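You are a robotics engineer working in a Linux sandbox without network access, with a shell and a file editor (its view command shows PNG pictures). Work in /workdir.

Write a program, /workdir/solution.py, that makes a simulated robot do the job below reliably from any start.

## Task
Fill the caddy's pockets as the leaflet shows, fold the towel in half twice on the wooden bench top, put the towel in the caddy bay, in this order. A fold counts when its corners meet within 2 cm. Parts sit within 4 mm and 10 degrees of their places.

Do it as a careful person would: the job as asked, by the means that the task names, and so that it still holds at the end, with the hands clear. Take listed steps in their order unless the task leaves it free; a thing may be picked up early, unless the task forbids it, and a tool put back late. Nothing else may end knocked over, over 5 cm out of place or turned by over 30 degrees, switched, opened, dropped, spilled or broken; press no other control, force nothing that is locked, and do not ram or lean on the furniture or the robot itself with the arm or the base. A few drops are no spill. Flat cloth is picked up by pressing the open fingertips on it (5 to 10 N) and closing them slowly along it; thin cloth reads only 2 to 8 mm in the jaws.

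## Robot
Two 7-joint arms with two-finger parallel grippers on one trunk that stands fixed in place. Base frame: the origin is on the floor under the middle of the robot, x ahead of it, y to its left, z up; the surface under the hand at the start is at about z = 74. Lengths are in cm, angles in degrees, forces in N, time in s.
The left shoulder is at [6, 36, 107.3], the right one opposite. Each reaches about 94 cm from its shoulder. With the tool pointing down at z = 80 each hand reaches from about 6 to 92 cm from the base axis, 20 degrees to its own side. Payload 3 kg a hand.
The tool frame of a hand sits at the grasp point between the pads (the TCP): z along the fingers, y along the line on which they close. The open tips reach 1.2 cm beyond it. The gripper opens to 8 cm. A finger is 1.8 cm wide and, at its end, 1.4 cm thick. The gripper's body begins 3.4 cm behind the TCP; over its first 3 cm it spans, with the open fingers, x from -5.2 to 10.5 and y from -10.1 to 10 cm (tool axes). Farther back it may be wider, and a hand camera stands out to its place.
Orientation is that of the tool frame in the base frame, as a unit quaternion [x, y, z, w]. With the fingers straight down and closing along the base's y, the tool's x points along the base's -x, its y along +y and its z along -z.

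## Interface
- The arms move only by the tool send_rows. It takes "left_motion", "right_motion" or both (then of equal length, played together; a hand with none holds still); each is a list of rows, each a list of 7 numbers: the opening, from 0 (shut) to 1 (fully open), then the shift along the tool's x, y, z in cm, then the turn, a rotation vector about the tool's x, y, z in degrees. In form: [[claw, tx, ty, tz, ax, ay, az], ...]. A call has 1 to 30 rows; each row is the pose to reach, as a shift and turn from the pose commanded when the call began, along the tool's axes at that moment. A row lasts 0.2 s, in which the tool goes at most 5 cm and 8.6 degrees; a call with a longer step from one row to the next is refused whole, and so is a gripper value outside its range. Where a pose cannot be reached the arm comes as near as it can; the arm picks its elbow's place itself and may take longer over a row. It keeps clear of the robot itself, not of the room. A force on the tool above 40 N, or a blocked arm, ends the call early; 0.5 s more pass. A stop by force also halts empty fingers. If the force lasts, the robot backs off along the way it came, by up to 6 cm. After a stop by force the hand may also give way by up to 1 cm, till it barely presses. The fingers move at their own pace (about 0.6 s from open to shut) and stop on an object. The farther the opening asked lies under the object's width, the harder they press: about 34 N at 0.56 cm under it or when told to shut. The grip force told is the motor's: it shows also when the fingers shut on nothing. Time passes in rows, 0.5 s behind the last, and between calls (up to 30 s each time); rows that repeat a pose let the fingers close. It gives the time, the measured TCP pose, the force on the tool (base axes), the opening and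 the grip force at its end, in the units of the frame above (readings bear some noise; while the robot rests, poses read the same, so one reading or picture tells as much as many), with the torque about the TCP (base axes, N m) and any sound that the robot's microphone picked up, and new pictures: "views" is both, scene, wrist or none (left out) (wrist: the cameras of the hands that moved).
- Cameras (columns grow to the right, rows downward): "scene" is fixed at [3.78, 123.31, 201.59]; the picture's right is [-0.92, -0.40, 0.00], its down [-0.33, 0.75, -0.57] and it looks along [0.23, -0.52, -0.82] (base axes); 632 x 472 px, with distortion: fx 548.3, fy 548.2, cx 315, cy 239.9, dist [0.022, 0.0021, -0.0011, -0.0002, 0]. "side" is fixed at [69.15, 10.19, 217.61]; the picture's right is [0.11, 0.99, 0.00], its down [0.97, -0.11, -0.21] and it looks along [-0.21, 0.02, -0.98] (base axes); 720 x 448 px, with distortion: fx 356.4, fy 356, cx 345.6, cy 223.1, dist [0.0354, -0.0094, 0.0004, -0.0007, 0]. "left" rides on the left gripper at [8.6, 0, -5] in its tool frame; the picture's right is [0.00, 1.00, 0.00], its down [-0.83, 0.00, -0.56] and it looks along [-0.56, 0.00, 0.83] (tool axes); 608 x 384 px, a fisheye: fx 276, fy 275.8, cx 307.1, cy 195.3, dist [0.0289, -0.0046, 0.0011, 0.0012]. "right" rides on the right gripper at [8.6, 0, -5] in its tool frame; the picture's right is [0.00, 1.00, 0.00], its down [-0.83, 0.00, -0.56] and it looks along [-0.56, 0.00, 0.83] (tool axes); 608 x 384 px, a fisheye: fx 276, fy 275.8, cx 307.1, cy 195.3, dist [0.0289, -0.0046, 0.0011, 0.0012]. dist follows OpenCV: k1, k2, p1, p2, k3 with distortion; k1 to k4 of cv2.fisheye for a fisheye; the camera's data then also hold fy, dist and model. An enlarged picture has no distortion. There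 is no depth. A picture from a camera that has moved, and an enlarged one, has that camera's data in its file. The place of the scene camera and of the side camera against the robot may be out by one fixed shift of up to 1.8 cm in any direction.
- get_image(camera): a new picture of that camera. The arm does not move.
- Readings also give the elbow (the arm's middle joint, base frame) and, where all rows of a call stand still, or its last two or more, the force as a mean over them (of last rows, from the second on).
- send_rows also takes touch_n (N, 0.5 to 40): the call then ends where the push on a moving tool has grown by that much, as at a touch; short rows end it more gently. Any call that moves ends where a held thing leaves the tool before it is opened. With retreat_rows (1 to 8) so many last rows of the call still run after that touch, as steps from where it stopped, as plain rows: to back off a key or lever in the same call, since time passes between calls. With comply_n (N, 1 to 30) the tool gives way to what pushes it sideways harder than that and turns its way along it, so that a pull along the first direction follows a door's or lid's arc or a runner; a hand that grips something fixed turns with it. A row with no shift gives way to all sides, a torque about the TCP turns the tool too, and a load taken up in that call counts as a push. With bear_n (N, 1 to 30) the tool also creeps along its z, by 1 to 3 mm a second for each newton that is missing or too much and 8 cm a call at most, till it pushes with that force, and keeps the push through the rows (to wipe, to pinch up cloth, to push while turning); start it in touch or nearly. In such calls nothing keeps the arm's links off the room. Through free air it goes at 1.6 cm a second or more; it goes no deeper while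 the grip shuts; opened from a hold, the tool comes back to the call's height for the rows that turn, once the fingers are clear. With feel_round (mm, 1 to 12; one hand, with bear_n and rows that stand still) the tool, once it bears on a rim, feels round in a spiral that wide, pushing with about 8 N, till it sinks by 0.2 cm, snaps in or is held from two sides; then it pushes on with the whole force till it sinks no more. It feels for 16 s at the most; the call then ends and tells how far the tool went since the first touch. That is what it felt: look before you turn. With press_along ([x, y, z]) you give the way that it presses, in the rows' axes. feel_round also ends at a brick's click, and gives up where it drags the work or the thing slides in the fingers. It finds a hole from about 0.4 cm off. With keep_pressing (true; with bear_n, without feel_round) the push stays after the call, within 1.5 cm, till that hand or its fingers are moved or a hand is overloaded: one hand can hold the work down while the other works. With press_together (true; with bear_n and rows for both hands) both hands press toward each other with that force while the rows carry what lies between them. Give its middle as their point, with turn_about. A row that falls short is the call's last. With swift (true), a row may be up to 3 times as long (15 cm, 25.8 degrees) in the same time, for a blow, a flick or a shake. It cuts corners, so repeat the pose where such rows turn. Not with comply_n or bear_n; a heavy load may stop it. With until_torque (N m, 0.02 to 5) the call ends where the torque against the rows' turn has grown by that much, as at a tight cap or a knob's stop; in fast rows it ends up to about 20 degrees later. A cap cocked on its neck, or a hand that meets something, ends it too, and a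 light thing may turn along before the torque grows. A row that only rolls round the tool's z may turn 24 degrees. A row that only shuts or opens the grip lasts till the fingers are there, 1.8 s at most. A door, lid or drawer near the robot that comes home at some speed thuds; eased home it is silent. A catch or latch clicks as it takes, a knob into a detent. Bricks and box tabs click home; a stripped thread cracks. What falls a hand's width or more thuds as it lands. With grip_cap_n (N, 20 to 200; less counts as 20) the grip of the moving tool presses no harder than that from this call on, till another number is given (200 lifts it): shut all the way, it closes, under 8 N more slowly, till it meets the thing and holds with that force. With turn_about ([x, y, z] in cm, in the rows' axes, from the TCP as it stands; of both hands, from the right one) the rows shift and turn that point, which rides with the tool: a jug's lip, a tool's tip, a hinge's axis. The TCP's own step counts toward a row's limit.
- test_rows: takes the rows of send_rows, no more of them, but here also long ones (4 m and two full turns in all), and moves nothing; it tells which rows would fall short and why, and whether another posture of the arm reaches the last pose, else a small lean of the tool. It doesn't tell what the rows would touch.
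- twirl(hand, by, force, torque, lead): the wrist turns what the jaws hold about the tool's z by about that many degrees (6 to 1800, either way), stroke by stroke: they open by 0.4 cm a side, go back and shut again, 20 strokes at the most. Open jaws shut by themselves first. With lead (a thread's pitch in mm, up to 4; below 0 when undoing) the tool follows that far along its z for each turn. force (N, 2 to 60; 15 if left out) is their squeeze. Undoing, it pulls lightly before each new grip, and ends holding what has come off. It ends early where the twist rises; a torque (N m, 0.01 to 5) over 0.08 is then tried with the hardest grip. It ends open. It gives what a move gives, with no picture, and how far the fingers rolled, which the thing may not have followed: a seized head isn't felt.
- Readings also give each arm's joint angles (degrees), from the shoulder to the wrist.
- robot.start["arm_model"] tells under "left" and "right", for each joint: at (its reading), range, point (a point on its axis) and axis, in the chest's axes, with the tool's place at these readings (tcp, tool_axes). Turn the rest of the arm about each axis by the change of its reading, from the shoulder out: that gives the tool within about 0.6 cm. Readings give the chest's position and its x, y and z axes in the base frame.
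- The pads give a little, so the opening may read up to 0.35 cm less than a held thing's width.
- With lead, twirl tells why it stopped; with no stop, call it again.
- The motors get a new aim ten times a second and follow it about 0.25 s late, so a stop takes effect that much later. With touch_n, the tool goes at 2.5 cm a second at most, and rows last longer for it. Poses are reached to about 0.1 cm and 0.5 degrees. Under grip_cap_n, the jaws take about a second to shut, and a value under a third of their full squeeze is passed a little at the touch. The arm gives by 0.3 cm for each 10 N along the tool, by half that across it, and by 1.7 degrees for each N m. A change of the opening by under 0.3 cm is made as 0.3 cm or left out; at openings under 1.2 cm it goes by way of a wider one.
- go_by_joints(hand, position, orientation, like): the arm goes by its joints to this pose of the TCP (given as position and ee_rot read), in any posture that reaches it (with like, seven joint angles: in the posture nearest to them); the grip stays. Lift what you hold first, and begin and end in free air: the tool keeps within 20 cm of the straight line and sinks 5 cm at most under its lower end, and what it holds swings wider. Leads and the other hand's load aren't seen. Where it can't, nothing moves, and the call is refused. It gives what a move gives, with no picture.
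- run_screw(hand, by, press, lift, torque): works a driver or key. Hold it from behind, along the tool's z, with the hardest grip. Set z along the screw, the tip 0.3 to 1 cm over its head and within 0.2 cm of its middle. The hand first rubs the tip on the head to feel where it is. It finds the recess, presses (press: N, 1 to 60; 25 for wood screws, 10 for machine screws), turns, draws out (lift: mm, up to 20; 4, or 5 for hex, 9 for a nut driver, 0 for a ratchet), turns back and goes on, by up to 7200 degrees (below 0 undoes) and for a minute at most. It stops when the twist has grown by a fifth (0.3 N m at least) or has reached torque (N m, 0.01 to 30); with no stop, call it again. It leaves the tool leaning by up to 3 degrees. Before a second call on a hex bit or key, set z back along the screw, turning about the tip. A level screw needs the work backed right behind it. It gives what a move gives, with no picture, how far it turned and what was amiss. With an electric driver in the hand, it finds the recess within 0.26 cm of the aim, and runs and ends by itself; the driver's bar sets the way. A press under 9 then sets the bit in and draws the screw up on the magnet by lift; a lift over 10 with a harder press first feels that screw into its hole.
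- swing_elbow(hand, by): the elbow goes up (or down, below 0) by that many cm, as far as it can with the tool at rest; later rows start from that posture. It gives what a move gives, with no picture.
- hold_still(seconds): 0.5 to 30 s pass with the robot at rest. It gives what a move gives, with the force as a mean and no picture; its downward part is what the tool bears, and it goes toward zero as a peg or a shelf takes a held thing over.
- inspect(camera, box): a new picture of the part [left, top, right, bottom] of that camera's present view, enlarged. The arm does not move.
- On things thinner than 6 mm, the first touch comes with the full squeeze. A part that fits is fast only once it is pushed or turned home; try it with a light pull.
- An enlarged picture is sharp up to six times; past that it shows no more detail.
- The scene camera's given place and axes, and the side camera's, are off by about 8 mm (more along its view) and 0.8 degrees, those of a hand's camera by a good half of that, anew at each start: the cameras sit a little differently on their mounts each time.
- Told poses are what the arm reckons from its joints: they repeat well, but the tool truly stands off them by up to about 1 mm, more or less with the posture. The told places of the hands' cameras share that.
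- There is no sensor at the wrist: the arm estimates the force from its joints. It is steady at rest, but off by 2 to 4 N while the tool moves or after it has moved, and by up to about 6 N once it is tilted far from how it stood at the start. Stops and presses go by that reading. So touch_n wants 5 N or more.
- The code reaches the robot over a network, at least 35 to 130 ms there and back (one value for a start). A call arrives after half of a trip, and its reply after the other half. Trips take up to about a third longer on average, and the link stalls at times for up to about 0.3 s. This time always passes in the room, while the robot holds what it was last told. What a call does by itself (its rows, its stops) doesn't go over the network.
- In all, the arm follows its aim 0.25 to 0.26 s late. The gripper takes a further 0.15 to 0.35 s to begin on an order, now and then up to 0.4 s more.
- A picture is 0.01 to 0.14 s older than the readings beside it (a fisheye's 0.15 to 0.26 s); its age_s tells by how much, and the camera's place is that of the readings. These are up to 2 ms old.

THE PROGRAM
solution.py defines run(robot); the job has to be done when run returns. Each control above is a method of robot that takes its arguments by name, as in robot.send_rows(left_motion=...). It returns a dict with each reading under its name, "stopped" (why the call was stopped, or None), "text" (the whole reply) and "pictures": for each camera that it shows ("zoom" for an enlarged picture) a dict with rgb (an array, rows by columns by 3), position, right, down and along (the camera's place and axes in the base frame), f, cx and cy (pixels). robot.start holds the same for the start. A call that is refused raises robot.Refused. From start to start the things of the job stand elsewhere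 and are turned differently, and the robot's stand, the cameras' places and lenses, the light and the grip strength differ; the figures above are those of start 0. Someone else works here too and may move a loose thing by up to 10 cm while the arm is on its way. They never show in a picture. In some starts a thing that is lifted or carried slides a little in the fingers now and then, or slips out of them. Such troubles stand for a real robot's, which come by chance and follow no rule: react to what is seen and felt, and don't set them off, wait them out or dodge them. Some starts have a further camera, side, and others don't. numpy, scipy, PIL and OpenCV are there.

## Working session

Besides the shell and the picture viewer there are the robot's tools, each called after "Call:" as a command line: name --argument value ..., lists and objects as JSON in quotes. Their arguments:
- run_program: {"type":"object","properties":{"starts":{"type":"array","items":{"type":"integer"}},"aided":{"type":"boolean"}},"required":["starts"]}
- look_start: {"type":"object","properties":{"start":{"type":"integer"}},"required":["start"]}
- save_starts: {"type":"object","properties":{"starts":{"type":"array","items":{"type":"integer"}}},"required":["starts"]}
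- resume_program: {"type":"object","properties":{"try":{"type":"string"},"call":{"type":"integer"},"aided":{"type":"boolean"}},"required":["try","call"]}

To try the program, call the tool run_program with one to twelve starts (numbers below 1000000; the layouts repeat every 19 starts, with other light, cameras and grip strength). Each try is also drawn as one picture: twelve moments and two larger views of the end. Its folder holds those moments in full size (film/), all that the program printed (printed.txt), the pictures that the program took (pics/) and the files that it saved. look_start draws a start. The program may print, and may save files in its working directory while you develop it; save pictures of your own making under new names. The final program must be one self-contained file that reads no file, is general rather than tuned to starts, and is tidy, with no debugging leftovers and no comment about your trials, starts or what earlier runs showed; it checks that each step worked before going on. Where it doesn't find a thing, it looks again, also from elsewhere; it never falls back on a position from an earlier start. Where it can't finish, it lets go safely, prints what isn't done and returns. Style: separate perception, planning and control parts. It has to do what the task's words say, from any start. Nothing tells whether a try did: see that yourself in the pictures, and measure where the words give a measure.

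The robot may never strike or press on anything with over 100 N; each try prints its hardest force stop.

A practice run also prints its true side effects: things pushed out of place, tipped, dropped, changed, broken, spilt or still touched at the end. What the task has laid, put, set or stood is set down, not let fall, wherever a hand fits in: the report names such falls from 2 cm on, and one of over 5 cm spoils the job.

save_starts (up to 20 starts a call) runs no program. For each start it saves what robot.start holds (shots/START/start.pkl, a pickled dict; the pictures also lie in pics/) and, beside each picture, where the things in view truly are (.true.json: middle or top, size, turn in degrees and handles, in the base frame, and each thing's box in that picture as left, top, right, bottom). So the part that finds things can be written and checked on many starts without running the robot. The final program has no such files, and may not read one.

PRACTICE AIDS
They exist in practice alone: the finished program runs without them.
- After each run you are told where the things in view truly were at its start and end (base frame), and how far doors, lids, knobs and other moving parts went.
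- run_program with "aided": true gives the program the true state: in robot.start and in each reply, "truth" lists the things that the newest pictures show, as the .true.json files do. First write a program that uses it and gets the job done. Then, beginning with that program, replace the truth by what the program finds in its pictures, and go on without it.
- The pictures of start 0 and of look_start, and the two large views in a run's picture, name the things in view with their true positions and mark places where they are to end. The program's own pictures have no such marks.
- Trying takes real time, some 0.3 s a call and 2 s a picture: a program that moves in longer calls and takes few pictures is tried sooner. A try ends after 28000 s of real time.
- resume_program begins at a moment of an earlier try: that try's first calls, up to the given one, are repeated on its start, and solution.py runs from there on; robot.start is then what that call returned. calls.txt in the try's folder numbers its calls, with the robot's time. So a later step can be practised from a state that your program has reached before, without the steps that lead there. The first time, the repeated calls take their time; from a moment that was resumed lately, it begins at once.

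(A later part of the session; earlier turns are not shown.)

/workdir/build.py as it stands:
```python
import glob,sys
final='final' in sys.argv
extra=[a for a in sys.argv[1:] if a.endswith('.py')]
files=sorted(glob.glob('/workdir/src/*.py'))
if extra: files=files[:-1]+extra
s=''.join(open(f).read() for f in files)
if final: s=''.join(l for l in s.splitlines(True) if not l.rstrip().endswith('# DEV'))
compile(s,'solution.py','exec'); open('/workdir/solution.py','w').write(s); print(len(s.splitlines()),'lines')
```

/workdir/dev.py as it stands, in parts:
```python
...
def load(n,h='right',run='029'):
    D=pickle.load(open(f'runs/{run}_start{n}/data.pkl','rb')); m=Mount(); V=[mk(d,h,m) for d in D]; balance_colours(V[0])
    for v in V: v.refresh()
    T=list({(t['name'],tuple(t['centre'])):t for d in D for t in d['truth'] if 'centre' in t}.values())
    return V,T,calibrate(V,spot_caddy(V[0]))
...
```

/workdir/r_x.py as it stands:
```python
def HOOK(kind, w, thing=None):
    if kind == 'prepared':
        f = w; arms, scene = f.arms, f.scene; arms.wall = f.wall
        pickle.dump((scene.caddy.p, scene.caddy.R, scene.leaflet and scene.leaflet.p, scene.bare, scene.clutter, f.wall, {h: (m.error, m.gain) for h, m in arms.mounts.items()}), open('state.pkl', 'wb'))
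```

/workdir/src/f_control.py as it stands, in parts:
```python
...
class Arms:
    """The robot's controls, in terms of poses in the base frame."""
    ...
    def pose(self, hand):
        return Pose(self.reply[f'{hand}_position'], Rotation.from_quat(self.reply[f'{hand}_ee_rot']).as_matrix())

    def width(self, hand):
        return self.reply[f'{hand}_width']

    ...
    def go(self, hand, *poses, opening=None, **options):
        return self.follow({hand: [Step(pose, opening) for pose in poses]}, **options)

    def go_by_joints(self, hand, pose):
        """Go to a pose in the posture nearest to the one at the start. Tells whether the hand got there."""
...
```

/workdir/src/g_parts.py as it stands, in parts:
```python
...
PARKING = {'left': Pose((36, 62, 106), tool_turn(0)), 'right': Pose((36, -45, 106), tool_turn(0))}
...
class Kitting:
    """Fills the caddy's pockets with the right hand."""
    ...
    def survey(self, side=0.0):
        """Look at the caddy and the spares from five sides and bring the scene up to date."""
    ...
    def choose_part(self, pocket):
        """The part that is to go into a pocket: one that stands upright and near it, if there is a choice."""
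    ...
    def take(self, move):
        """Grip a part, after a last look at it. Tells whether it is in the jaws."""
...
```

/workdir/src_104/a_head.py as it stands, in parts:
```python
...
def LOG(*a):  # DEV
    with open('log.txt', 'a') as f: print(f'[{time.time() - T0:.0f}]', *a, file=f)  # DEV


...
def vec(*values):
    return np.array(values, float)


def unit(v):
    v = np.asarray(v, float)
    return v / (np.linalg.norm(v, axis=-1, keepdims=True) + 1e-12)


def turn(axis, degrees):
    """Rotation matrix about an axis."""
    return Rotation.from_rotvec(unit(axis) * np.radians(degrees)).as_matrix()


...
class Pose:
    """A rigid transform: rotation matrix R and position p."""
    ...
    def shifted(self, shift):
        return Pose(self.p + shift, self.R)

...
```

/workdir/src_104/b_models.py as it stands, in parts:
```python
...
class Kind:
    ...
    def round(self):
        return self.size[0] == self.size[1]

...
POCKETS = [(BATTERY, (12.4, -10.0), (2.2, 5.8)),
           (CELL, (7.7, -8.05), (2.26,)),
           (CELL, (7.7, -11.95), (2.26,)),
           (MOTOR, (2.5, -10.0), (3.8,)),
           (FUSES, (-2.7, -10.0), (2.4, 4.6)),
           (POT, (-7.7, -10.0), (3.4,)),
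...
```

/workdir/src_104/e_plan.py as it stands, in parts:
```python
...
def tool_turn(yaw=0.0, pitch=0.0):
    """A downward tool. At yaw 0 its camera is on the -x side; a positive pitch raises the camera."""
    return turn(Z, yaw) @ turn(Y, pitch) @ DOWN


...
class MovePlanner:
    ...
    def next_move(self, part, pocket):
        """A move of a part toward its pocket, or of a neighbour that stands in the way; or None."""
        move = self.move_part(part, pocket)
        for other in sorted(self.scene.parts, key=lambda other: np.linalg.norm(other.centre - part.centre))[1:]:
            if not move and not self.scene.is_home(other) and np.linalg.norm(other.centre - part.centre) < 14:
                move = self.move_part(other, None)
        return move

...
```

```bash
cd /workdir; cut -c1-220 runs/105_start1130/log.txt | grep -v "out of reach" | head -150
```

```text
[76] survey <[50.6  18.93 74.  ] yaw 0.1 z [0. 0. 1.]> mount [ 0.45 -0.24 -0.22 -0.    0.01  0.01] 
    battery pack [ 68.15 -12.49  75.  ] T90 y-156 q0.81  
    cell [54.6   3.72 77.4 ] T49 y-161 q0.82  
    cell [ 49.26 -11.24  75.03] T90 y-0 q0.76  
    motor [47.77 -3.28 77.7 ] T0 y89 q0.67  
    fuse case [38.22 -3.26 77.3 ] T0 y-90 q0.76  
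    grease pot [53.26 -3.26 77.6 ] T0 y-46 q0.47  
    servo [42.84 -3.3  76.95] T0 y-89 q0.52 
[104] examined cell [54.57  3.81 77.54] T50 q0.83 <[54.6   1.18 75.31] yaw -146.5 z [-0.01  0.76  0.65]> moved [ 0.2  18.98] | err [ 0.17 -0.1   0.03] T49.8/50 y140.5
[107] plan cell ASIDE grip 0.12 take 1.59 leave 1.76 <[0.  0.  5.8] yaw 180.0 z [ 0.17  0.   -0.98]> w 2.08 open 3.88 
    take <[54.55  5.61 79.05] yaw -89.4 z [ 0.01 -0.64 -0.77]> leave <[ 57.5 -24.   79.8] yaw -120.0 z [ 0.09  0.15 -0.98]> drop 0.0
[116] hover [ 0.07 -0.03  0.  ] turn 1.1 q0.87 | err [ 0.24 -0.12  0.03] T49.8/50 y139.4
[122] gripped 2.04 of 2.08 off [ 0.01 -0.03  0.07] [1.71 0.09 0.41]
[131]    fits [(0.81, [-0.04, -0.19, -0.0], 0.0), (0.77, [-0.04, -0.19, -0.0], 0.0), (0.71, [-0.05, -0.19, 0.01], 0.1)]
[131] held [-0.04 -0.19 -0.  ] pitch -0.0 q0.81 w2.04 | err [ 0.21 -0.09 -0.03] T0.1/1 y11.0
[134]    60.8 stopped in row 4 (right hand): the held thing left the tool; the commanded pose is now the measured one r [ 57.62 -23.96  82.37] F[ 2.1 -0.4  2.4] w0.0 [[1.12, 0.54]]
[136]    61.8 stopped in row 2 (right hand): the force on the tool changed by as much as was asked; the commanded pose now l r [ 57.65 -23.98  82.37] F[1.8 0.1 1.5] w0.0 [[7.37, 0.0]]
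[156] examined cell [ 57.94 -23.83  77.45] T0 q0.85 <[ 57.94 -23.83  74.  ] yaw 10.7 z [0. 0. 1.]> moved [ 0.47 49.27] | err [ 0.14 -0.13 -0.06] T0.0/0 y-38.3
[170] examined battery pack [ 68.17 -12.62  75.  ] T90 q0.88 <[66.82 -9.61 75.  ] yaw -155.8 z [ 0.41 -0.91  0.  ]> moved [0.14 0.07] | err [ 0.2 -0.1  0. ] T90.0/90 y0.2
[174] plan battery pack ASIDE grip 0.92 take 1.43 leave 3.48 <[-0.   -0.62  5.53] yaw 90.0 z [ 0.    0.96 -0.28]> w 5.6 open 6.6 
    take <[ 69.09 -14.66  75.62] yaw -65.8 z [-0.11  0.25 -0.96]> leave <[ 44.79 -25.41  79.53] yaw -70.0 z [ 0.33 -0.9  -0.28]> drop 0.0
[177] hover [0.05 0.02 0.  ] turn 0.1 q0.86 | err [ 0.25 -0.08  0.  ] T90.0/90 y0.2
[184] gripped 5.57 of 5.6 off [0.   0.02 0.02] [ 0.43  0.94 -0.47]
[193]    fits [(0.94, [-0.06, -0.14, 0.15], 0.0), (0.9, [-0.06, -0.14, 0.15], 0.0), (0.85, [-0.0, -0.13, 0.15], 0.4)]
[193] held [-0.06 -0.14  0.15] pitch 0.0 q0.94 w5.58 | err [ 0.25 -0.14  0.02] T0.1/0 y0.7
[199]    105.4 stopped in row 6 (right hand): the force on the tool changed by as much as was asked; the commanded pose now l r [ 44.6  -25.35  79.68] F[ 1.8 -0.6  4. ] w5.58 [[0.1, 0.31]]
[221] examined battery pack [ 44.85 -26.04  77.3 ] T0 q0.85 <[ 44.85 -26.04  74.  ] yaw -159.0 z [0. 0. 1.]> moved [0.16 0.98] | err [ 0.05 -0.14  0.  ] T0.0/0 y1.0
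[225] plan battery pack HOME grip 0.09 take 0.39 leave 0.38 <[0. 0. 5.] yaw -0.0 z [-0.  0. -1.]> w 2.0 open 3.8 
    take <[ 44.85 -26.04  79.  ] yaw -159.0 z [-0. -0. -1.]> leave <[63.01  8.94 79.6 ] yaw -89.9 z [-0.  0. -1.]> drop 0.0
[231] hover [ 0.08 -0.05  0.  ] turn 1.6 q0.93 | err [ 0.13 -0.19  0.  ] T0.0/0 y-0.7
[237] gripped 1.98 of 2.0 off [ 0.02 -0.07 -0.  ] [1.52 0.13 2.44]
[240]    133.2 stopped in row 7 (right hand): the held thing left the tool; the commanded pose is now the measured one r [ 53.32 -10.    87.65] F[ 2.2 -0.4 -1.1] w0.0 [[21.28, 38.13]]
[240] FAILED battery pack
[280] survey <[50.72 18.99 74.  ] yaw -0.0 z [0. 0. 1.]> mount [ 0.45 -0.24 -0.22 -0.    0.01  0.01] 
    cell [ 57.94 -23.69  77.45] T0 y23 q0.70  
    cell [ 49.03 -11.3   75.03] T90 y-5 q0.78  
    motor [47.8  -3.26 77.7 ] T0 y90 q0.65  
    fuse case [38.24 -3.25 77.3 ] T0 y-89 q0.70  
    grease pot [53.26 -3.2  77.6 ] T0 y-58 q0.45  
    servo [42.84 -3.24 76.95] T0 y-90 q0.47  
    battery pack [ 60.8  -10.94  75.7 ] T73 y-15 q0.84 
[316] examined battery pack [ 60.72 -11.06  75.78] T73 q0.88 <[ 59.93 -14.13  74.84] yaw -14.0 z [0.24 0.93 0.29]> moved [0.19 2.54] | err [ 0.09 -0.19 -0.13] T73.3/74 y1.0
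[324] plan battery pack ASIDE grip 0.89 take 1.11 leave 1.37 <[-0.   -0.65  4.65] yaw 90.0 z [0. 1. 0.]> w 5.6 open 7.4 
    take <[ 61.01 -10.    76.79] yaw -104.4 z [ 0.04  0.28 -0.96]> leave <[ 46.17 -27.18  75.65] yaw 150.0 z [ 0. -0. -1.]> drop 0.0
[334] hover [0.16 0.1  0.  ] turn 0.1 q0.88 | err [ 0.26 -0.08 -0.13] T73.3/74 y0.9
[344] gripped 5.59 of 5.6 off [-0.04 -0.04  0.02] [0.93 0.95 0.23]
[357]    fits [(0.7, [0.04, -0.2, 0.05], 0.0), (0.66, [0.05, -0.21, 0.05], 0.0), (0.63, [-0.0, -0.18, 0.13], 0.6)]
[357] held [ 0.04 -0.2   0.05] pitch -0.0 q0.70 w5.58 | err [-0.02 -0.18 -0.05] T90.1/88 y0.3
[363]    194.6 stopped in row 6 (right hand): the force on the tool changed by as much as was asked; the commanded pose now l r [ 46.29 -27.14  75.83] F[-1.5  0.8  0.2] w5.58 [[0.21, 0.16]]
[392] examined battery pack [ 45.07 -26.41  75.  ] T90 q0.87 <[ 42.22 -24.75  75.  ] yaw -120.1 z [ 0.86 -0.5   0.  ]> moved [0.13 0.13] | err [ 0.13 -0.06  0.  ] T90.0/90 y-0.1
[395] plan battery pack ASIDE grip 0.92 take 1.51 leave 2.45 <[-0.   -0.62  5.53] yaw 90.0 z [ 0.    0.96 -0.28]> w 5.6 open 6.6 
    take <[ 47.   -27.52  75.62] yaw -30.1 z [-0.24  0.14 -0.96]> leave <[ 44.79 -25.91  79.53] yaw -70.0 z [ 0.33 -0.9  -0.28]> drop 0.0
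[398] hover [0.02 0.16 0.  ] turn 0.3 q0.89 | err [0.14 0.1  0.  ] T90.0/90 y-0.5
[406] gripped 5.58 of 5.6 off [-0.04 -0.09  0.02] [-0.15  2.27  1.61]
[421]    fits [(0.99, [-0.11, -0.19, 0.18], 0.0), (0.95, [-0.11, -0.19, 0.18], 0.0), (0.89, [-0.0, -0.19, 0.15], 0.6)]
[421] held [-0.11 -0.19  0.18] pitch 0.0 q0.99 w5.58 | err [ 0.21 -0.11 -0.11] T0.4/0 y-0.8
[444] examined battery pack [ 44.79 -26.54  77.3 ] T0 q0.88 <[ 44.79 -26.54  74.  ] yaw -159.8 z [ 0. -0.  1.]> moved [0.21 0.23] | err [ 0.09 -0.14  0.  ] T0.0/0 y0.2
[445] plan battery pack HOME grip 0.09 take 0.39 leave 0.38 <[0. 0. 5.] yaw -0.0 z [-0.  0. -1.]> w 2.0 open 3.8 
    take <[ 44.79 -26.54  79.  ] yaw -159.8 z [-0.  0. -1.]> leave <[63.12  8.99 79.6 ] yaw -90.0 z [ 0.  0. -1.]> drop 0.0
[450] hover [ 0.   -0.09  0.  ] turn 0.1 q0.92 | err [ 0.09 -0.23  0.  ] T0.0/0 y0.3
[456] gripped 1.98 of 2.0 off [0.03 0.   0.07] [ 2.28 -0.17  1.62]
[464]    fits [(0.8, [0.01, -0.13, 0.14], 0.0), (0.76, [0.0, -0.13, 0.14], 0.0), (0.7, [0.0, -0.13, 0.14], 0.0)]
[464] held [ 0.01 -0.13  0.14] pitch -0.0 q0.80 w1.98 | err [ 0.21  0.01 -0.01] T0.2/1 y-0.1
[464] caddy [0.02 0.   0.  ] 0.05 q0.89
[470]    fits [(0.83, [-0.02, 0.0, 0.06], 0.0), (0.79, [-0.02, 0.0, 0.06], 0.0), (0.73, [-0.02, 0.0, 0.07], 0.0)]
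[470] held [-0.02  0.    0.06] pitch 0.0 q0.83 w1.98 | err [ 0.15 -0.01 -0.04] T0.2/1 y-0.1
[470] caddy [-0.07 -0.04  0.  ] 0.13 q0.88
[474] seat short 0.02 [-0.01 -0.01  0.02] [ 0.5 -0.6  0.9]
[478] share 0.87
[478] placed battery pack [ 0.   -0.26  0.  ] q0.95 | err [ 0.12 -0.21  0.  ] T0.0/0 y0.0
[481] plan cell HOME grip 0.09 take 0.39 leave 0.26 <[0.  0.  5.3] yaw 180.0 z [ 0.  0. -1.]> w 2.08 open 3.88 
    take <[ 57.94 -23.69  79.3 ] yaw -120.0 z [ 0.  0. -1.]> leave <[58.32 10.9  79.9 ] yaw -165.0 z [ 0.  0. -1.]> drop 0.0
[484] hover [-0.01 -0.21  0.  ] turn 18.2 q0.94 | err [ 0.13 -0.21 -0.06] T0.0/0 y-8.2
[490] gripped 2.04 of 2.08 off [-0.02  0.09 -0.02] [0.1  0.05 0.85]
[491]    271.9 stopped in row 4 (right hand): the held thing left the tool; the commanded pose is now the measured one r [ 58.02 -17.73  84.9 ] F[ 0.9 -2.2 -0.4] w0.0 [[28.63, 52.16]]
[491] FAILED cell
[516] survey <[50.66 18.95 74.  ] yaw -0.1 z [0. 0. 1.]> mount [ 0.45 -0.24 -0.22 -0.    0.01  0.01] 
    cell [ 49.01 -11.35  75.04] T90 y-6 q0.77  
    motor [47.78 -3.25 77.7 ] T0 y94 q0.64  
    fuse case [38.25 -3.21 77.3 ] T0 y-90 q0.77  
    grease pot [53.21 -3.22 77.6 ] T0 y-63 q0.45  
    servo [42.83 -3.22 76.95] T0 y-89 q0.51  
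    battery pack [62.99  8.84 77.9 ] T0 y-89 q0.69 home 
    cell [ 53.94 -23.72  75.03] T90 y-90 q0.79 
[537] examined cell [ 48.99 -11.35  75.04] T90 q0.85 <[49.33 -7.91 75.04] yaw -5.6 z [-0.1 -1.  -0. ]> moved [ 0.01 58.96] | err [ 0.1  -0.04 -0.06] T90.0/90 y0.4
[537] UNWIND 304.0 [102.7, 30.0, -61.8, 133.9, 26.1, 37.8, 86.9]
[545] plan cell ASIDE grip 0.61 take 1.32 leave 2.78 <[0.62 0.   5.48] yaw 180.0 z [-0.96  0.   -0.28]> w 2.08 open 3.88 
    take <[ 48.8  -13.37  75.66] yaw -95.6 z [ 0.03  0.27 -0.96]> leave <[ 39.62 -19.5   79.48] yaw 180.0 z [-0.96  0.   -0.28]> drop 0.0
[552] hover [ 0.14 -0.01  0.  ] turn 0.2 q0.88 | err [ 0.23 -0.05 -0.06] T90.0/90 y0.5
[559] gripped 2.01 of 2.08 off [-0.05  0.03  0.13] [1.99 0.82 1.17]
[571]    fits [(0.54, [0.05, -0.18, 0.05], 0.0), (0.5, [0.05, -0.18, 0.05], 0.0), (0.44, [0.04, -0.18, 0.04], 0.1)]
[573]    fits [(0.56, [-0.02, -0.02, -0.02], 0.0), (0.52, [-0.02, -0.02, -0.02], 0.0), (0.46, [-0.02, -0.02, -0.02], 0.0)]
[573] wide q0.54 -> 0.56 [ 3.15 25.13]
[573] held [ 0.05 -0.18  0.05] pitch -0.0 q0.54 w2.01 | err [-0.   -0.17  0.01] T0.5/1 y39.0
[578]    329.6 stopped in row 6 (right hand): the force on the tool changed by as much as was asked; the commanded pose now l r [ 39.62 -19.31  79.58] F[ 0.5  0.2 -0.3] w2.01 [[0.19, 0.26]]
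[601] examined cell [ 38.99 -19.4   77.45] T0 q0.84 <[ 38.99 -19.4   74.  ] yaw 15.8 z [0. 0. 1.]> moved [ 0.1  15.82] | err [ 0.09 -0.2  -0.06] T0.0/0 y54.8
[605] plan cell HOME grip 0.09 take 0.39 leave 0.26 <[0.  0.  5.3] yaw 180.0 z [ 0.  0. -1.]> w 2.08 open 3.88 
    take <[ 38.99 -19.4   79.3 ] yaw -105.0 z [-0. -0. -1.]> leave <[58.35 10.89 79.9 ] yaw -165.0 z [ 0.  0. -1.]> drop 0.0
[608] hover [0.1  0.16 0.  ] turn 6.8 q0.93 | err [ 0.19 -0.04 -0.06] T0.0/0 y48.0
[616] gripped 2.05 of 2.08 off [ 0.01 -0.04 -0.04] [ 1.51 -0.46  1.16]
[623]    fits [(0.78, [0.06, -0.11, 0.06], 0.0), (0.74, [0.06, -0.11, 0.06], 0.0), (0.68, [0.07, -0.11, 0.05], 0.2)]
[623] held [ 0.06 -0.11  0.06] pitch 0.0 q0.78 w2.04 | err [ 0.05 -0.12 -0.04] T0.3/0 y107.1
[623] caddy [0.21 0.13 0.  ] -0.37 q0.95
[629]    fits [(0.77, [-0.04, -0.04, -0.05], 0.0), (0.73, [-0.04, -0.04, -0.05], 0.0), (0.65, [-0.05, -0.04, -0.04], 0.2)]
[629] held [-0.04 -0.04 -0.05] pitch -0.0 q0.77 w2.04 | err [ 0.16 -0.19 -0.05] T0.2/0 y106.1
[629] caddy [-0.07 -0.15  0.  ] -0.15 q0.89
[632] seat short -0.0 [-0.02 -0.   -0.  ] [-1.1  0.9  0.8]
[636] share 0.87
[636] placed cell [-0.33 -0.09  0.  ] q0.96 | err [-0.24 -0.33 -0.06] T0.0/0 y25.7
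[653] examined cell [ 53.92 -23.85  75.04] T90 q0.83 <[ 57.37 -23.89  75.04] yaw -90.8 z [-1.    0.01 -0.  ]> moved [ 0.14 36.78] | err [ 0.23 -0.15 -0.06] T90.0/90 y179.2
[658] plan cell ASIDE grip 0.58 take 1.32 leave 2.52 <[0.62 0.   4.78] yaw 180.0 z [-0.96  0.   -0.28]> w 2.08 open 3.88 
    take <[ 52.59 -23.83  75.66] yaw 179.2 z [ 0.28 -0.   -0.96]> leave <[ 48.31 -27.46  78.78] yaw -120.0 z [-0.48 -0.83 -0.28]> drop 0.0
[667] hover [-0.06 -0.07  0.  ] turn 0.2 q0.91 | err [ 0.17 -0.21 -0.06] T90.0/90 y179.5
[674] gripped 2.01 of 2.08 off [-0.01 -0.08 -0.  ] [1.6  1.   1.98]
[688]    fits [(0.51, [-0.06, -0.13, -0.01], 0.0), (0.47, [-0.06, -0.13, -0.01], 0.0), (0.41, [-0.03, -0.13, 0.02], 0.4)]
[690]    fits [(0.59, [-0.02, 0.0, -0.03], 0.0), (0.55, [-0.02, 0.0, -0.03], 0.0), (0.49, [-0.02, 0.0, -0.03], 0.0)]
[690] wide q0.51 -> 0.59 [0.66 1.82]
[690] held [-0.06 -0.13 -0.01] pitch 0.0 q0.51 w2.01 | err [ 0.08 -0.1  -0.04] T0.1/0 y-45.1
[705] STUCK it takes too long
```

```bash
cd /workdir; grep -n "go_by_joints" runs/105_start1124/calls.txt | cut -c1-400 | head -20; head -5 runs/105_start1124/calls.txt | cut -c1-300; python - <<'EOF'
import pickle,glob
f=sorted(glob.glob('shots/*/start.pkl'))[0]
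s=pickle.load(open(f,'rb'))
print(f); print(s['arm_model']['right']); print(s['right_joint angles'])
EOF
sed -n '/^\[2[0-9][0-9]\]/,/^\[560\]/p' runs/105_start1120/log.txt | grep -v "fits\|out of reach" | sed -n '30,75p' | cut -c1-330
```

```text
128:128 198.5 s go_by_joints
131:131 207.0 s go_by_joints
226:226 308.5 s go_by_joints
1 3.2 s send_rows
2 4.2 s send_rows
3 4.2 s get_image
4 7.9 s send_rows
5 8.0 s get_image
shots/0/start.pkl
{'at': [-29.94, -14.5, -2.71, 149.17, -0.95, 45.33, -31.91], 'range': [[-164.0, 164.0], [-99.0, 99.0], [-164.0, 164.0], [6.0, 174.0], [-164.0, 164.0], [-33.0, 179.0], [-209.0, 119.0]], 'point': [[6.0, -36.0, 0.0], [6.0, -36.0, 0.0], [-0.85, -32.05, 30.59], [5.86, -36.37, 32.66], [33.9, -53.98, 11.52], [33.9, -53.98, 11.52], [41.37, -58.63, 0.82]], 'axis': [[0.0, 0.0, 1.0], [0.4991, 0.8665, 0.0], [-0.2169, 0.1249, 0.9682], [0.5382, 0.8427, 0.0118], [0.6037, -0.3757, -0.7032], [0.5284, 0.849, 0.0], [-0.0002, 0.0002, -1.0]], 'slides': [False, False, False, False, False, False, False], 'tcp': [41.36, -58.62, -9.18], 'tool_axes': [[-1.0, -0.0002, 0.0002], [-0.0002, 1.0, 0.0002], [-0.0002, 0.0002, -1.0]]}
[-29.9, -14.5, -2.7, 149.2, -1.0, 45.3, -31.9]
    cell [58.29 -2.92 78.05] T0 y-119 q0.60 home 
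    cell [58.44  1.   78.05] T0 y-111 q0.53 home 
    motor [ 45.04 -15.53  77.7 ] T0 y11 q0.57  
    fuse case [ 32.05 -19.52  75.13] T90 y157 q0.72  
    grease pot [ 52.29 -10.22  77.6 ] T0 y78 q0.52  
    servo [ 41.77 -29.89  75.85] T0 y-139 q0.69 
[329] plan motor HOME grip 0.07 take 0.39 leave 0.31 <[0.  0.  4.1] yaw 180.0 z [ 0.  0. -1.]> w 3.6 open 5.4 
    take <[ 45.04 -15.53  79.2 ] yaw -105.0 z [-0.  0. -1.]> leave <[53.12 -1.01 78.7 ] yaw -150.0 z [ 0.  0. -1.]> drop 0.0
[336] hover [ 0.09 -0.05  0.  ] turn 0.6 q0.60 | err [0.03 0.01 0.  ] T0.0/0 y136.2
[346] gripped 3.56 of 3.6 off [-0.   -0.03 -0.04] [-1.63 -0.33  1.19]
[357] held [ 0.03  0.1  -0.04] pitch -0.0 q0.63 w3.56 | err [-0.13 -0.    0.01] T0.2/0 y-159.9
[357] caddy [-0.1   0.04  0.  ] -0.56 q0.92
[371] wide q0.56 -> 0.59 [0.51 3.18]
[371] held [ 0.01 -0.06 -0.09] pitch -0.0 q0.56 w3.56 | err [-0.14 -0.04  0.1 ] T0.2/0 y-160.1
[371] caddy [0.01 0.06 0.  ] -0.65 q0.82
[377]    189.3 stopped in row 4 (right hand): the force on the tool changed by as much as was asked; the commanded pose now l r [53.06 -0.91 80.42] F[-0.7 -0.5 -1.8] w3.56 [[1.85, 0.26]]
[427] FEEL motor depth 1.85 went [-0.02  0.08 -1.76] []
[427] seat short 0.09 [-0.06  0.09  0.09] [-0.41 -0.47  5.54]
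[437] share 0.86
[437] placed motor [-0.1  -0.02  0.  ] q0.98 | err [-0.14 -0.09 -0.  ] T0.0/0 y74.8
[442] UNWIND 214.4 [-32.0, -60.5, 81.9, 173.7, 90.0, 62.2, -95.6]
[456] BARRED <[ 29.95 -24.55  86.71] yaw -112.6 z [ 0.07  0.18 -0.98]>
[472] examined fuse case [ 32.13 -19.58  75.13] T90 q0.75 <[ 32.96 -17.55  75.13] yaw -22.2 z [-0.38 -0.93 -0.  ]> moved [  0.09 180.  ] | err [-0.07  0.02  0.03] T90.0/89 y-0.2
[475] plan fuse case ASIDE grip 0.89 take 1.14 leave 5.24 <[0.   0.62 3.68] yaw -90.0 z [-0.   -0.96 -0.28]> w 4.46 open 6.26 
    take <[ 31.57 -20.95  75.75] yaw -112.2 z [ 0.1   0.26 -0.96]> leave <[ 56.54 -30.19  78.38] yaw -150.0 z [-0.83 -0.48 -0.28]> drop 0.7
[482] hover [ 0.09 -0.12  0.  ] turn 0.2 q0.80 | err [ 0.01 -0.1   0.03] T90.0/89 y-0.0
[487] gripped 4.45 of 4.46 off [-0.07  0.06 -0.01] [-1.21 -0.47  1.03]
[487] UNWIND 244.6 [-67.8, -37.8, 118.6, 163.1, 119.2, 40.2, -126.9]
[492] NOT UNWOUND
[495] UNWIND 249.3 [-96.4, 22.4, 127.0, 149.2, 163.1, -32.8, -201.9]
[497] NOT UNWOUND
[500] BARRED <[ 56.54 -30.19  78.38] yaw -150.0 z [-0.83 -0.48 -0.28]>
[502] held [-0.07  0.1   0.04] pitch 0.0 q0.86 w4.45 | err [-0.12  0.02 -0.06] T88.4/88 y-0.5
[507] UNWIND 251.9 [-97.3, 21.4, 127.9, 149.1, 162.4, -32.9, -200.0]
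[509] NOT UNWOUND
[516] held [-0.1  -0.04 -0.02] pitch 0.0 q0.99 w4.45 | err [ 0.09  0.09 -0.07] T90.3/90 y-0.3
[523]    260.4 stopped in row 6 (right hand): the force on the tool changed by as much as was asked; the commanded pose now l r [ 54.62 -31.32  75.73] F[-0.6 -0.2  0.5] w4.45 [[0.08, 0.3]]
[526] UNWIND 262.7 [-31.4, 38.4, 45.8, 119.9, 126.6, -24.7, -158.3]
[548] examined fuse case [ 55.97 -30.52  75.13] T90 q0.93 <[ 57.89 -29.44  75.13] yaw -60.7 z [-0.87 -0.49 -0.  ]> moved [0.05 0.66] | err [-0.03 -0.02  0.03] T90.0/89 y-0.7
[550] plan fuse case ASIDE grip 0.89 take 1.74 leave 1.99 <[0.   0.59 3.76] yaw -90.0 z [-0.   -0.91 -0.41]> w 4.46 open 6.26 
    take <[ 54.61 -31.29  75.72] yaw -150.7 z [ 0.35  0.2  -0.91]> leave <[ 56.51 -30.2   77.76] yaw -150.0 z [-0.79 -0.46 -0.41]> drop 0.0
[556] hover [-0.08  0.02  0.  ] turn 1.0 q0.91 | err [-0.11 -0.01  0.03] T90.0/89 y0.3
[562] gripped 4.45 of 4.46 off [-0.01 -0.    0.07] [-0.66 -0.31 -1.  ]
[572] wide q0.60 -> 0.99 [0.65 1.96]
[572] held [-0.08 -0.1  -0.09] pitch 0.0 q0.60 w4.45 | err [ 0.08 -0.02  0.16] T0.0/1 y0.2
[600] examined fuse case [ 55.86 -30.42  76.2 ] T0 q0.94 <[ 55.86 -30.42  74.  ] yaw -60.5 z [0. 0. 1.]> moved [0.16 0.49] | err [-0.04 -0.02  0.  ] T0.0/0 y-0.5
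```

```bash
cd /workdir; cat > t70.py <<'EOF'
import pickle,numpy as np
from scipy.spatial.transform import Rotation as Ro
from scipy.optimize import least_squares
s=pickle.load(open('shots/0/start.pkl','rb')); m=s['arm_model']['right']
at=np.array(m['at']); P=np.array(m['point']); A=np.array(m['axis']); A/=np.linalg.norm(A,axis=1)[:,None]; rng=np.array(m['range'])
def fk(q):
    p=np.array(m['tcp']); R=np.array(m['tool_axes']).T
    for i in range(6,-1,-1):
        r=Ro.from_rotvec(A[i]*(q[i]-at[i]),degrees=True).as_matrix(); p=P[i]+r@(p-P[i]); R=r@R
    return p+[0,0,107.3],R
def ik(p,R,like,w=0.02):
    f=lambda q:np.r_[fk(q)[0]-p,Ro.from_matrix(fk(q)[1].T@R).as_rotvec(degrees=True)*0.3,w*(q-like)]
    q=least_squares(f,np.clip(like,rng[:,0]+.1,rng[:,1]-.1),bounds=rng.T,max_nfev=25).x
    return q,np.linalg.norm(f(q)[:6])
def tt(y): return Ro.from_euler('z',y,degrees=True).as_matrix()@np.diag([-1,1,-1.])
def dev(q0,q1):
    ps=np.array([fk(q0+t*(q1-q0))[0] for t in np.linspace(0,1,15)]); a,b=ps[0],ps[-1]
    t=np.clip((ps-a)@(b-a)/((b-a)@(b-a)+1e-6),0,1)
    return np.linalg.norm(ps-a-t[:,None]*(b-a),axis=1).max().round(),(min(a[2],b[2])-ps[:,2].min()).round()
def slide(q,goal):
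    p,R=fk(q)
    for t in np.linspace(0,1,9)[1:]: q,e=ik(p+t*(goal-p),R,q,0.01)
    return q,e
T={(p,y):ik(np.array(p),tt(y),at)[0] for p in ((45,-23,108),(45,-45,108),(60,-30,108)) for y in (0,90,150)}
for q in ([-96.4,22.4,127.0,149.2,163.1,-32.8,-201.9],[-74.4,4.7,66.9,141.6,-164,-32.7,92.8],[-163.6,-16.0,138.5,151.0,-115.4,-32.7,28.8],[-106.4,-22.6,163.7,151.6,44.0,9.0,-207.1],[-67.8,-37.8,118.6,163.1,119.2,40.2,-126.9],[-34.2,37.6,19.9,134.4,-145.1,-19.8,40.8],[-31.4,38.4,45.8,119.9,126.6,-24.7,-158.3],[142.5,-35.6,-138.0,158.2,-0.5,-13.2,-73.5]):
    q=np.array(q,float); p,R=fk(q); print(q,p.round(),R[:,2].round(2),[tuple(map(int,dev(q,t))) for t in T.values()])
    for g in ((55,-30,96),(66,-30,98)):
        q2,e=slide(q,np.array(g,float)); print('    ',g,q2.round(),round(e,1),[tuple(map(int,dev(q2,t))) for t in T.values()])
EOF
time python t70.py
```

```text
[ -96.4   22.4  127.   149.2  163.1  -32.8 -201.9] [ 32. -22.  96.] [ 0.11  0.24 -0.96] [(16, 5), (16, 5), (16, 5), (18, 5), (18, 6), (18, 6), (13, 2), (13, 2), (13, 2)]
     (55, -30, 96) [ -55.   30.   71.  119.  147.  -33. -209.] 3.8 [(15, 0), (15, 0), (15, 1), (16, 0), (15, 1), (16, 1), (13, 0), (13, 0), (13, 0)]
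     (66, -30, 98) [ -39.   35.   57.  101.  144.  -33. -209.] 6.4 [(17, 0), (17, 0), (17, 0), (15, 0), (15, 0), (15, 0), (16, 0), (16, 0), (16, 0)]
[ -74.4    4.7   66.9  141.6 -164.   -32.7   92.8] [ 38. -34.  92.] [ 0.11  0.21 -0.97] [(17, 0), (16, 0), (16, 0), (15, 0), (15, 0), (15, 0), (10, 0), (10, 0), (10, 0)]
     (55, -30, 96) [ -14.   16.   14.  116. -164.  -33.  102.] 3.3 [(20, 0), (19, 0), (19, 0), (20, 0), (20, 0), (20, 0), (13, 0), (13, 0), (13, 0)]
     (66, -30, 98) [  -7.   26.    9.   97. -164.  -33.  104.] 5.8 [(21, 0), (20, 0), (20, 0), (21, 0), (20, 0), (20, 0), (18, 0), (18, 0), (18, 0)]
[-163.6  -16.   138.5  151.  -115.4  -32.7   28.8] [ 38. -36.  85.] [ 0.15  0.28 -0.95] [(19, 1), (19, 0), (19, 0), (16, 1), (15, 0), (14, 0), (14, 0), (14, 0), (14, 0)]
     (55, -30, 96) [-164.  -14.  160.  119. -145.  -33.   84.] 3.4 [(15, 0), (16, 0), (17, 0), (17, 0), (18, 0), (19, 0), (15, 0), (15, 0), (16, 0)]
     (66, -30, 98) [-164.  -25.  159.  101. -144.  -33.   88.] 5.9 [(17, 0), (20, 0), (21, 0), (21, 0), (23, 0), (24, 0), (23, 0), (23, 0), (24, 0)]
[-106.4  -22.6  163.7  151.6   44.     9.  -207.1] [32. -7. 76.] [ 0.  0. -1.] [(6, 0), (6, 0), (6, 0), (10, 0), (11, 0), (12, 0), (13, 0), (13, 0), (13, 0)]
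     (55, -30, 96) [ -87.    6.   94.  137.   -8.   43. -209.] 0.1 [(3, 1), (3, 1), (3, 1), (6, 2), (5, 2), (5, 2), (1, 0), (1, 0), (1, 0)]
     (66, -30, 98) [-158.  -15.  164.  114.   -1.   51. -209.] 2.2 [(5, 3), (4, 2), (3, 2), (5, 2), (4, 2), (5, 2), (4, 0), (4, 0), (4, 0)]
[ -67.8  -37.8  118.6  163.1  119.2   40.2 -126.9] [ 32. -21.  76.] [ 0.1   0.25 -0.96] [(10, 0), (11, 0), (11, 0), (13, 0), (15, 0), (16, 0), (19, 0), (19, 0), (19, 0)]
     (55, -30, 96) [ -85.  -36.   86.  137.   63.   60. -108.] 0.0 [(2, 0), (3, 0), (3, 0), (5, 0), (7, 0), (8, 0), (6, 0), (6, 0), (6, 0)]
     (66, -30, 98) [-110.  -43.  101.  114.   64.   69. -104.] 0.0 [(7, 0), (9, 0), (10, 0), (10, 0), (13, 0), (15, 0), (11, 0), (11, 0), (11, 0)]
[ -34.2   37.6   19.9  134.4 -145.1  -19.8   40.8] [ 40. -31.  76.] [ 0.01  0.41 -0.91] [(19, 0), (19, 0), (18, 0), (17, 0), (17, 0), (17, 0), (17, 0), (17, 0), (17, 0)]
     (55, -30, 96) [ -44.   24.   44.  116. -164.  -33.   78.] 4.7 [(18, 0), (18, 0), (17, 0), (18, 0), (18, 0), (18, 0), (13, 0), (13, 0), (13, 0)]
     (66, -30, 98) [ -30.   32.   32.   97. -164.  -33.   80.] 7.3 [(19, 0), (18, 0), (18, 0), (19, 0), (19, 0), (19, 0), (18, 0), (18, 0), (18, 0)]
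[ -31.4   38.4   45.8  119.9  126.6  -24.7 -158.3] [ 55. -31.  81.] [ 0.24  0.14 -0.96] [(16, 0), (16, 0), (16, 0), (16, 0), (16, 0), (16, 0), (13, 0), (14, 0), (14, 0)]
     (55, -30, 96) [ -36.   20.   47.  115.  164.  -33. -191.] 1.2 [(18, 0), (18, 0), (18, 0), (19, 0), (19, 0), (19, 0), (13, 0), (13, 0), (13, 0)]
     (66, -30, 98) [ -21.   29.   32.   96.  164.  -33. -193.] 3.7 [(20, 0), (19, 0), (19, 0), (20, 0), (20, 0), (20, 0), (18, 0), (18, 0), (18, 0)]
[ 142.5  -35.6 -138.   158.2   -0.5  -13.2  -73.5] [ 44. -23.  76.] [ 0.13  0.39 -0.91] [(8, 0), (8, 0), (7, 0), (11, 0), (10, 0), (10, 0), (4, 0), (4, 0), (4, 0)]
     (55, -30, 96) [ 86. -23. -85. 143.  -1.  31. -71.] 0.0 [(6, 0), (4, 0), (3, 0), (4, 0), (3, 0), (2, 0), (3, 0), (3, 0), (3, 0)]
     (66, -30, 98) [ 122.  -25. -117.  121.    1.   39.  -71.] 0.0 [(11, 0), (9, 0), (8, 0), (8, 0), (6, 0), (5, 0), (9, 0), (9, 0), (9, 0)]
real	0m2.689s
user	0m2.761s
sys	0m0.068s
```

```bash
cd /workdir; cat src/z_run.py r_x.py > r_run.py; cat >> r_run.py <<'EOF'


def run(robot):
    arms = Arms(robot); H = 'right'
    J = lambda: arms.reply['right_joint angles']
    home = robot.start['right_joint angles']
    def gbj(pose, like=None):
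        try:
            kw = {} if like is None else {'like': list(like)}
            arms.reply = robot.go_by_joints(hand=H, position=pose.p.tolist(), orientation=Rotation.from_matrix(pose.R).as_quat().tolist(), **kw)
            LOG('   ok', pose, J()); return True
        except robot.Refused as e:
            LOG('   refused', pose, str(e)[:300]); return False
    def tool(p, yaw, z):
        z = unit(vec(*z)); x = turn(Z, yaw) @ X; x = unit(x - z * (x @ z))
        return Pose(p, np.array([x, np.cross(z, x), z]).T)
    arms.go('left', PARKING['left'])
    cases = [((31.6, -21, 90), -112, (.1, .25, -.96), [-67.8, -37.8, 118.6, 163.1, 119.2, 20, -126.9], [-96.4, 22.4, 127.0, 149.2, 163.1, -32.8, -201.9]),
             ((39.5, -30.5, 86), -92.3, (0.01, .41, -.91), [-34.2, 37.6, 19.9, 134.4, -145.1, -19.8, 40.8], [-74.4, 4.7, 66.9, 141.6, -164.9, -32.7, 92.8])]
    for p, yaw, z, q, q2 in cases:
        LOG('CASE', q)
        gbj(tool(p, yaw, z), q2) or gbj(tool(p, yaw, z), q)
        arms.go(H, arms.pose(H).shifted(Z * (98 - arms.pose(H).p[2])), speed=3); LOG('lifted', arms.pose(H), J())
        here = arms.pose(H)
        done = any(gbj(Pose(g, tool_turn(y)), home) for g, y in (((45, -23, 108), 0), ((45, -45, 108), 0), ((60, -30, 108), 0), ((60, -30, 108), 90), ((55, -30, 100), 90)))
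        if not done:
            arms.go(H, Pose((55, -30, 96), here.R)); LOG('out', arms.pose(H), J())
            done = any(gbj(Pose(g, tool_turn(y)), home) for g, y in (((45, -23, 108), 0), ((45, -45, 108), 0), ((60, -30, 108), 0), ((60, -30, 108), 90), ((55, -30, 100), 90)))
        if not done:
            done = any(gbj(Pose(g, tool_turn(y))) for g, y in (((45, -23, 108), 0), ((60, -30, 108), 90)))
        LOG('done', done, J())
EOF
python build.py r_run.py
```

```text
2866 lines
```

Call:
run_program --starts '[1124]' --aided true

```text
start 1124: the program ran to its end; ended at 26 s after 7 calls; force stops 0; side effects: none; picture: runs/106_start1124/film.png
truly, at the start (base frame, cm): spare servo middle [46.2, -16.7, 77.2], turned 16.0 degrees; grease pot middle [52.4, -15.8, 77.6], turned 5.0 degrees; fuse case middle [35.1, -20.6, 75.1], turned 160.0 degrees; spare motor middle [48.2, -9.2, 78.5], turned 167.0 degrees; purple cell middle [54.4, -11.1, 78.6], turned -104.0 degrees; purple cell middle [69.5, -16.7, 75.0], turned -93.0 degrees; battery pack middle [57.9, -12.9, 78.7], turned -92.0 degrees; towel middle [52.5, 35.1, 76.1], its own corners [[56.4, 35.0, 74.1], [60.4, 42.8, 76.9], [53.2, 43.9, 74.1], [42.4, 27.0, 74.1]], 24% lying open; wooden bench top top [67.5, 37.0, 74.0], turned 90.0 degrees; caddy bay top [50.5, 13.0, 74.6], turned -90.0 degrees; spares board middle [50.4, -12.6, 75.2], turned -92.0 degrees; pit kit leaflet middle [80.2, 21.6, 87.3], turned -85.0 degrees; pit caddy middle [50.5, 9.0, 75.5], turned -90.0 degrees; team t-shirt middle [78.5, 60.8, 76.6], its own corners (two of the hem, then the upper outer ends) [[84.0, 63.1, 74.6], [81.4, 58.5, 74.2], [77.6, 64.2, 74.1], [78.6, 46.2, 74.7]], the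 middle of its top edge [74.5, 57.0, 74.2], 20% lying open
truly, at the end (base frame, cm): spare servo middle [46.2, -16.7, 77.2], turned 16.0 degrees; grease pot middle [52.4, -15.8, 77.6], turned 5.0 degrees; fuse case middle [35.1, -20.6, 75.1], turned 160.0 degrees; spare motor middle [48.2, -9.2, 78.5], turned 167.0 degrees; purple cell middle [54.4, -11.1, 78.6], turned -104.0 degrees; purple cell middle [69.5, -16.7, 75.0], turned -93.0 degrees; battery pack middle [57.9, -12.9, 78.7], turned -92.0 degrees; towel middle [52.5, 35.1, 76.1], its own corners [[56.4, 35.0, 74.1], [60.4, 42.8, 76.9], [53.2, 43.9, 74.1], [42.4, 27.0, 74.1]], 24% lying open; wooden bench top top [67.5, 37.0, 74.0], turned 90.0 degrees; caddy bay top [50.5, 13.0, 74.6], turned -90.0 degrees; folded team t-shirt middle [48.9, 77.7, 77.1], turned -89.0 degrees; spares board middle [50.4, -12.6, 75.2], turned -92.0 degrees; folded team t-shirt middle [49.8, 78.2, 75.0], turned -91.0 degrees; pit caddy middle [50.5, 9.0, 75.5], turned -90.0 degrees; processor module middle [57.1, -52.8, 76.4], turned -90.0 degrees
```

```bash
cd /workdir; cut -c1-420 runs/106_start1124/log.txt
```

```text
[3] CASE [-67.8, -37.8, 118.6, 163.1, 119.2, 20, -126.9]
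[8]    ok <[ 31.6 -21.   90. ] yaw -112.0 z [ 0.1   0.25 -0.96]> [-75.6, 20.7, 108.0, 152.4, 153.4, -23.7, -193.2]
[10]    SHORT [[1.98, 0.27]] [<[ 31.54 -20.98  98.  ] yaw -112.0 z [ 0.1   0.25 -0.96]>] s: [-95.4, 22.7, 127.0, 149.1, 163.8, -32.9, -203.4] | right_elbow: [11.79, -44.2, 138.41] | right hand out of reach, approached as far as the arm can: row 3 (row 3: joint 5, 6 at its end (1 is at the shoulder); short by 2.0 cm and 0.0 degrees) | right joints allow a turn about the tool's z of: [320.0, -10.0] | chest position: [-
[10] lifted <[ 31.54 -20.99  96.02] yaw -112.1 z [ 0.1   0.25 -0.96]> [-95.4, 22.7, 127.0, 149.1, 163.8, -32.9, -203.4]
[17]    ok <[ 45. -23. 108.] yaw 180.0 z [ 0.  0. -1.]> [20.1, -24.4, -1.7, 142.5, -0.5, 61.7, 18.8]
[17] done True [20.1, -24.4, -1.7, 142.5, -0.5, 61.7, 18.8]
[17] CASE [-34.2, 37.6, 19.9, 134.4, -145.1, -19.8, 40.8]
[23]    ok <[ 39.5 -30.5  86. ] yaw -92.5 z [ 0.01  0.41 -0.91]> [-44.2, 22.7, 35.0, 136.7, -157.3, -30.4, 61.3]
[25]    SHORT [[9.38, 0.26]] [<[ 39.47 -30.5   98.  ] yaw -92.6 z [ 0.01  0.41 -0.91]>] right_joint angles: [-54.2, 21.1, 47.4, 136.4, -163.7, -33.0, 70.0] | right_elbow: [20.6, -45.92, 134.8] | right hand out of reach, approached as far as the arm can: row 2 (row 2: joint 5, 6 at its end (1 is at the shoulder); short by 2.2 cm and 0.0 degrees) | right joints allow a turn about the tool's z of: [50.0, -270.0] | chest
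[25] lifted <[ 39.43 -30.5   88.62] yaw -92.5 z [ 0.01  0.41 -0.91]> [-54.2, 21.1, 47.4, 136.4, -163.7, -33.0, 70.0]
[30]    ok <[ 45. -23. 108.] yaw 180.0 z [ 0.  0. -1.]> [19.9, -24.3, -1.4, 142.3, -0.7, 61.9, 18.9]
[30] done True [19.9, -24.3, -1.4, 142.3, -0.7, 61.9, 18.9]
```

```bash
cd /workdir; python - <<'EOF'
s=open('r_run.py').read()
s=s.replace("""    arms.go('left', PARKING['left'])
    cases""","""    arms.go('left', PARKING['left'])
    k = Kitting(arms); k.survey(); part = k.choose_part(POCKETS[0]); k.take(k.planner.next_move(part, POCKETS[0]))
    arms.go(H, arms.pose(H).shifted(22 * Z)); LOG('holding', arms.width(H))
    cases""")
s=s.replace("""        gbj(tool(p, yaw, z), q2) or gbj(tool(p, yaw, z), q)
""","""        if not (gbj(tool(p, yaw, z), q2) or gbj(tool(p, yaw, z), q)):
            gbj(tool(vec(*p[:2], 100), yaw, z), q2); gbj(Pose((45, -23, 108), tool_turn(0)), home); gbj(Pose((45, -23, 108), tool_turn(0)), [-96, 22, 127, 149, 0, 40, 0]); return
""")
open('r_run.py','w').write(s)
EOF
python build.py r_run.py
```

```text
2869 lines
```

Call:
run_program --starts '[1121]' --aided true

```text
start 1121: the program ran to its end; ended at 45 s after 24 calls; force stops 0; side effects: pc battery is still touched; picture: runs/107_start1121/film.png
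truly, at the start (base frame, cm): spare servo middle [42.7, -13.2, 77.2], turned -90.0 degrees; grease pot middle [53.1, -10.1, 77.6], turned -118.0 degrees; fuse case middle [38.1, -13.2, 77.3], turned -90.0 degrees; spare motor middle [47.7, -13.2, 78.5], turned -90.0 degrees; purple cell middle [62.9, -11.0, 78.6], turned -90.0 degrees; purple cell middle [62.9, -15.4, 78.6], turned -90.0 degrees; battery pack middle [54.4, -23.1, 75.0], turned -175.0 degrees; towel middle [50.5, 39.5, 76.1], its own corners [[55.9, 37.6, 74.1], [53.2, 50.4, 75.6], [51.2, 48.2, 74.1], [39.9, 30.4, 74.1]], 25% lying open; wooden bench top top [67.5, 37.0, 74.0], turned 90.0 degrees; caddy bay top [50.5, 13.0, 74.6], turned -90.0 degrees; spares board middle [50.5, -13.2, 75.2], turned -90.0 degrees; pit caddy middle [50.5, 9.0, 75.5], turned -90.0 degrees; pit kit leaflet middle [80.0, 23.4, 87.3], turned -94.0 degrees; cube relay middle [62.7, -51.1, 76.9], turned -90.0 degrees; processor module middle [57.1, -52.8, 76.4], turned -90.0 degrees
truly, at the end (base frame, cm): spare servo middle [42.7, -13.2, 77.2], turned -90.0 degrees; grease pot middle [53.1, -10.1, 77.6], turned -118.0 degrees; fuse case middle [38.1, -13.2, 77.3], turned -90.0 degrees; spare motor middle [47.7, -13.2, 78.5], turned -90.0 degrees; purple cell middle [62.9, -11.0, 78.6], turned -90.0 degrees; purple cell middle [62.9, -15.4, 78.6], turned -90.0 degrees; battery pack middle [47.1, -23.0, 106.4], turned 90.0 degrees; towel middle [50.5, 39.5, 76.1], its own corners [[55.9, 37.6, 74.1], [53.2, 50.4, 75.6], [51.2, 48.2, 74.1], [39.9, 30.4, 74.1]], 25% lying open; wooden bench top top [67.5, 37.0, 74.0], turned 90.0 degrees; caddy bay top [50.5, 13.0, 74.6], turned -90.0 degrees; spares board middle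 [50.5, -13.2, 75.2], turned -90.0 degrees; folded team t-shirt middle [48.9, 77.7, 77.1], turned -89.0 degrees; folded team t-shirt middle [49.8, 78.2, 75.0], turned -91.0 degrees; pit caddy middle [50.5, 9.0, 75.5], turned -90.0 degrees; processor module middle [57.1, -52.8, 76.4], turned -90.0 degrees
```

```bash
cd /workdir; cut -c1-520 runs/107_start1121/log.txt | tail -22
```

```text
[35] survey <[50.52  9.16 74.  ] yaw -0.3 z [0. 0. 1.]> mount [ 0.1  -0.08 -0.05  0.   -0.    0.  ] 
    battery pack [ 54.25 -22.78  75.  ] T90 y-175 q0.78  
    cell [ 62.9  -15.35  78.55] T0 y-18 q0.63  
    cell [ 62.96 -10.96  78.55] T0 y37 q0.58  
    motor [ 47.61 -13.06  77.7 ] T0 y-38 q0.59  
    fuse case [ 37.98 -13.04  77.3 ] T0 y-90 q0.74  
    grease pot [53.07 -9.98 77.6 ] T0 y163 q0.45  
    servo [ 42.81 -13.04  77.1 ] T8 y-87 q0.58 
[46] plan battery pack ASIDE grip 0.94 take 2.29 leave 2.84 <[-0.   -0.59  5.96] yaw 90.0 z [ 0.    0.91 -0.41]> w 5.6 open 6.2 
    take <[ 54.48 -25.44  75.59] yaw -85.0 z [-0.04  0.41 -0.91]> leave <[ 48.62 -29.05  79.96] yaw -50.0 z [ 0.59 -0.7  -0.41]> drop 0.0
[51] hover [-0.04 -0.01  0.  ] turn 0.1 q0.90 | err [-0.16  0.01  0.  ] T90.0/90 y0.1
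[57] gripped 5.59 of 5.6 off [ 0.05 -0.13  0.04] [-1.06  0.58  1.06]
[61] holding 5.59
[61] CASE [-67.8, -37.8, 118.6, 163.1, 119.2, 20, -126.9]
[61]    refused <[ 31.6 -21.   90. ] yaw -112.0 z [ 0.1   0.25 -0.96]> it found no way there; nothing moved
[62]    refused <[ 31.6 -21.   90. ] yaw -112.0 z [ 0.1   0.25 -0.96]> it found no way there; nothing moved
[70]    ok <[ 31.6 -21.  100. ] yaw -112.0 z [ 0.1   0.25 -0.96]> [-30.8, -82.0, 55.0, 169.5, 70.0, 88.2, -90.9]
[77]    ok <[ 45. -23. 108.] yaw 180.0 z [ 0.  0. -1.]> [15.4, -24.1, 3.0, 142.1, 1.2, 62.2, 17.6]
[77]    refused <[ 45. -23. 108.] yaw 180.0 z [ 0.  0. -1.]> it found no way there; nothing moved
```

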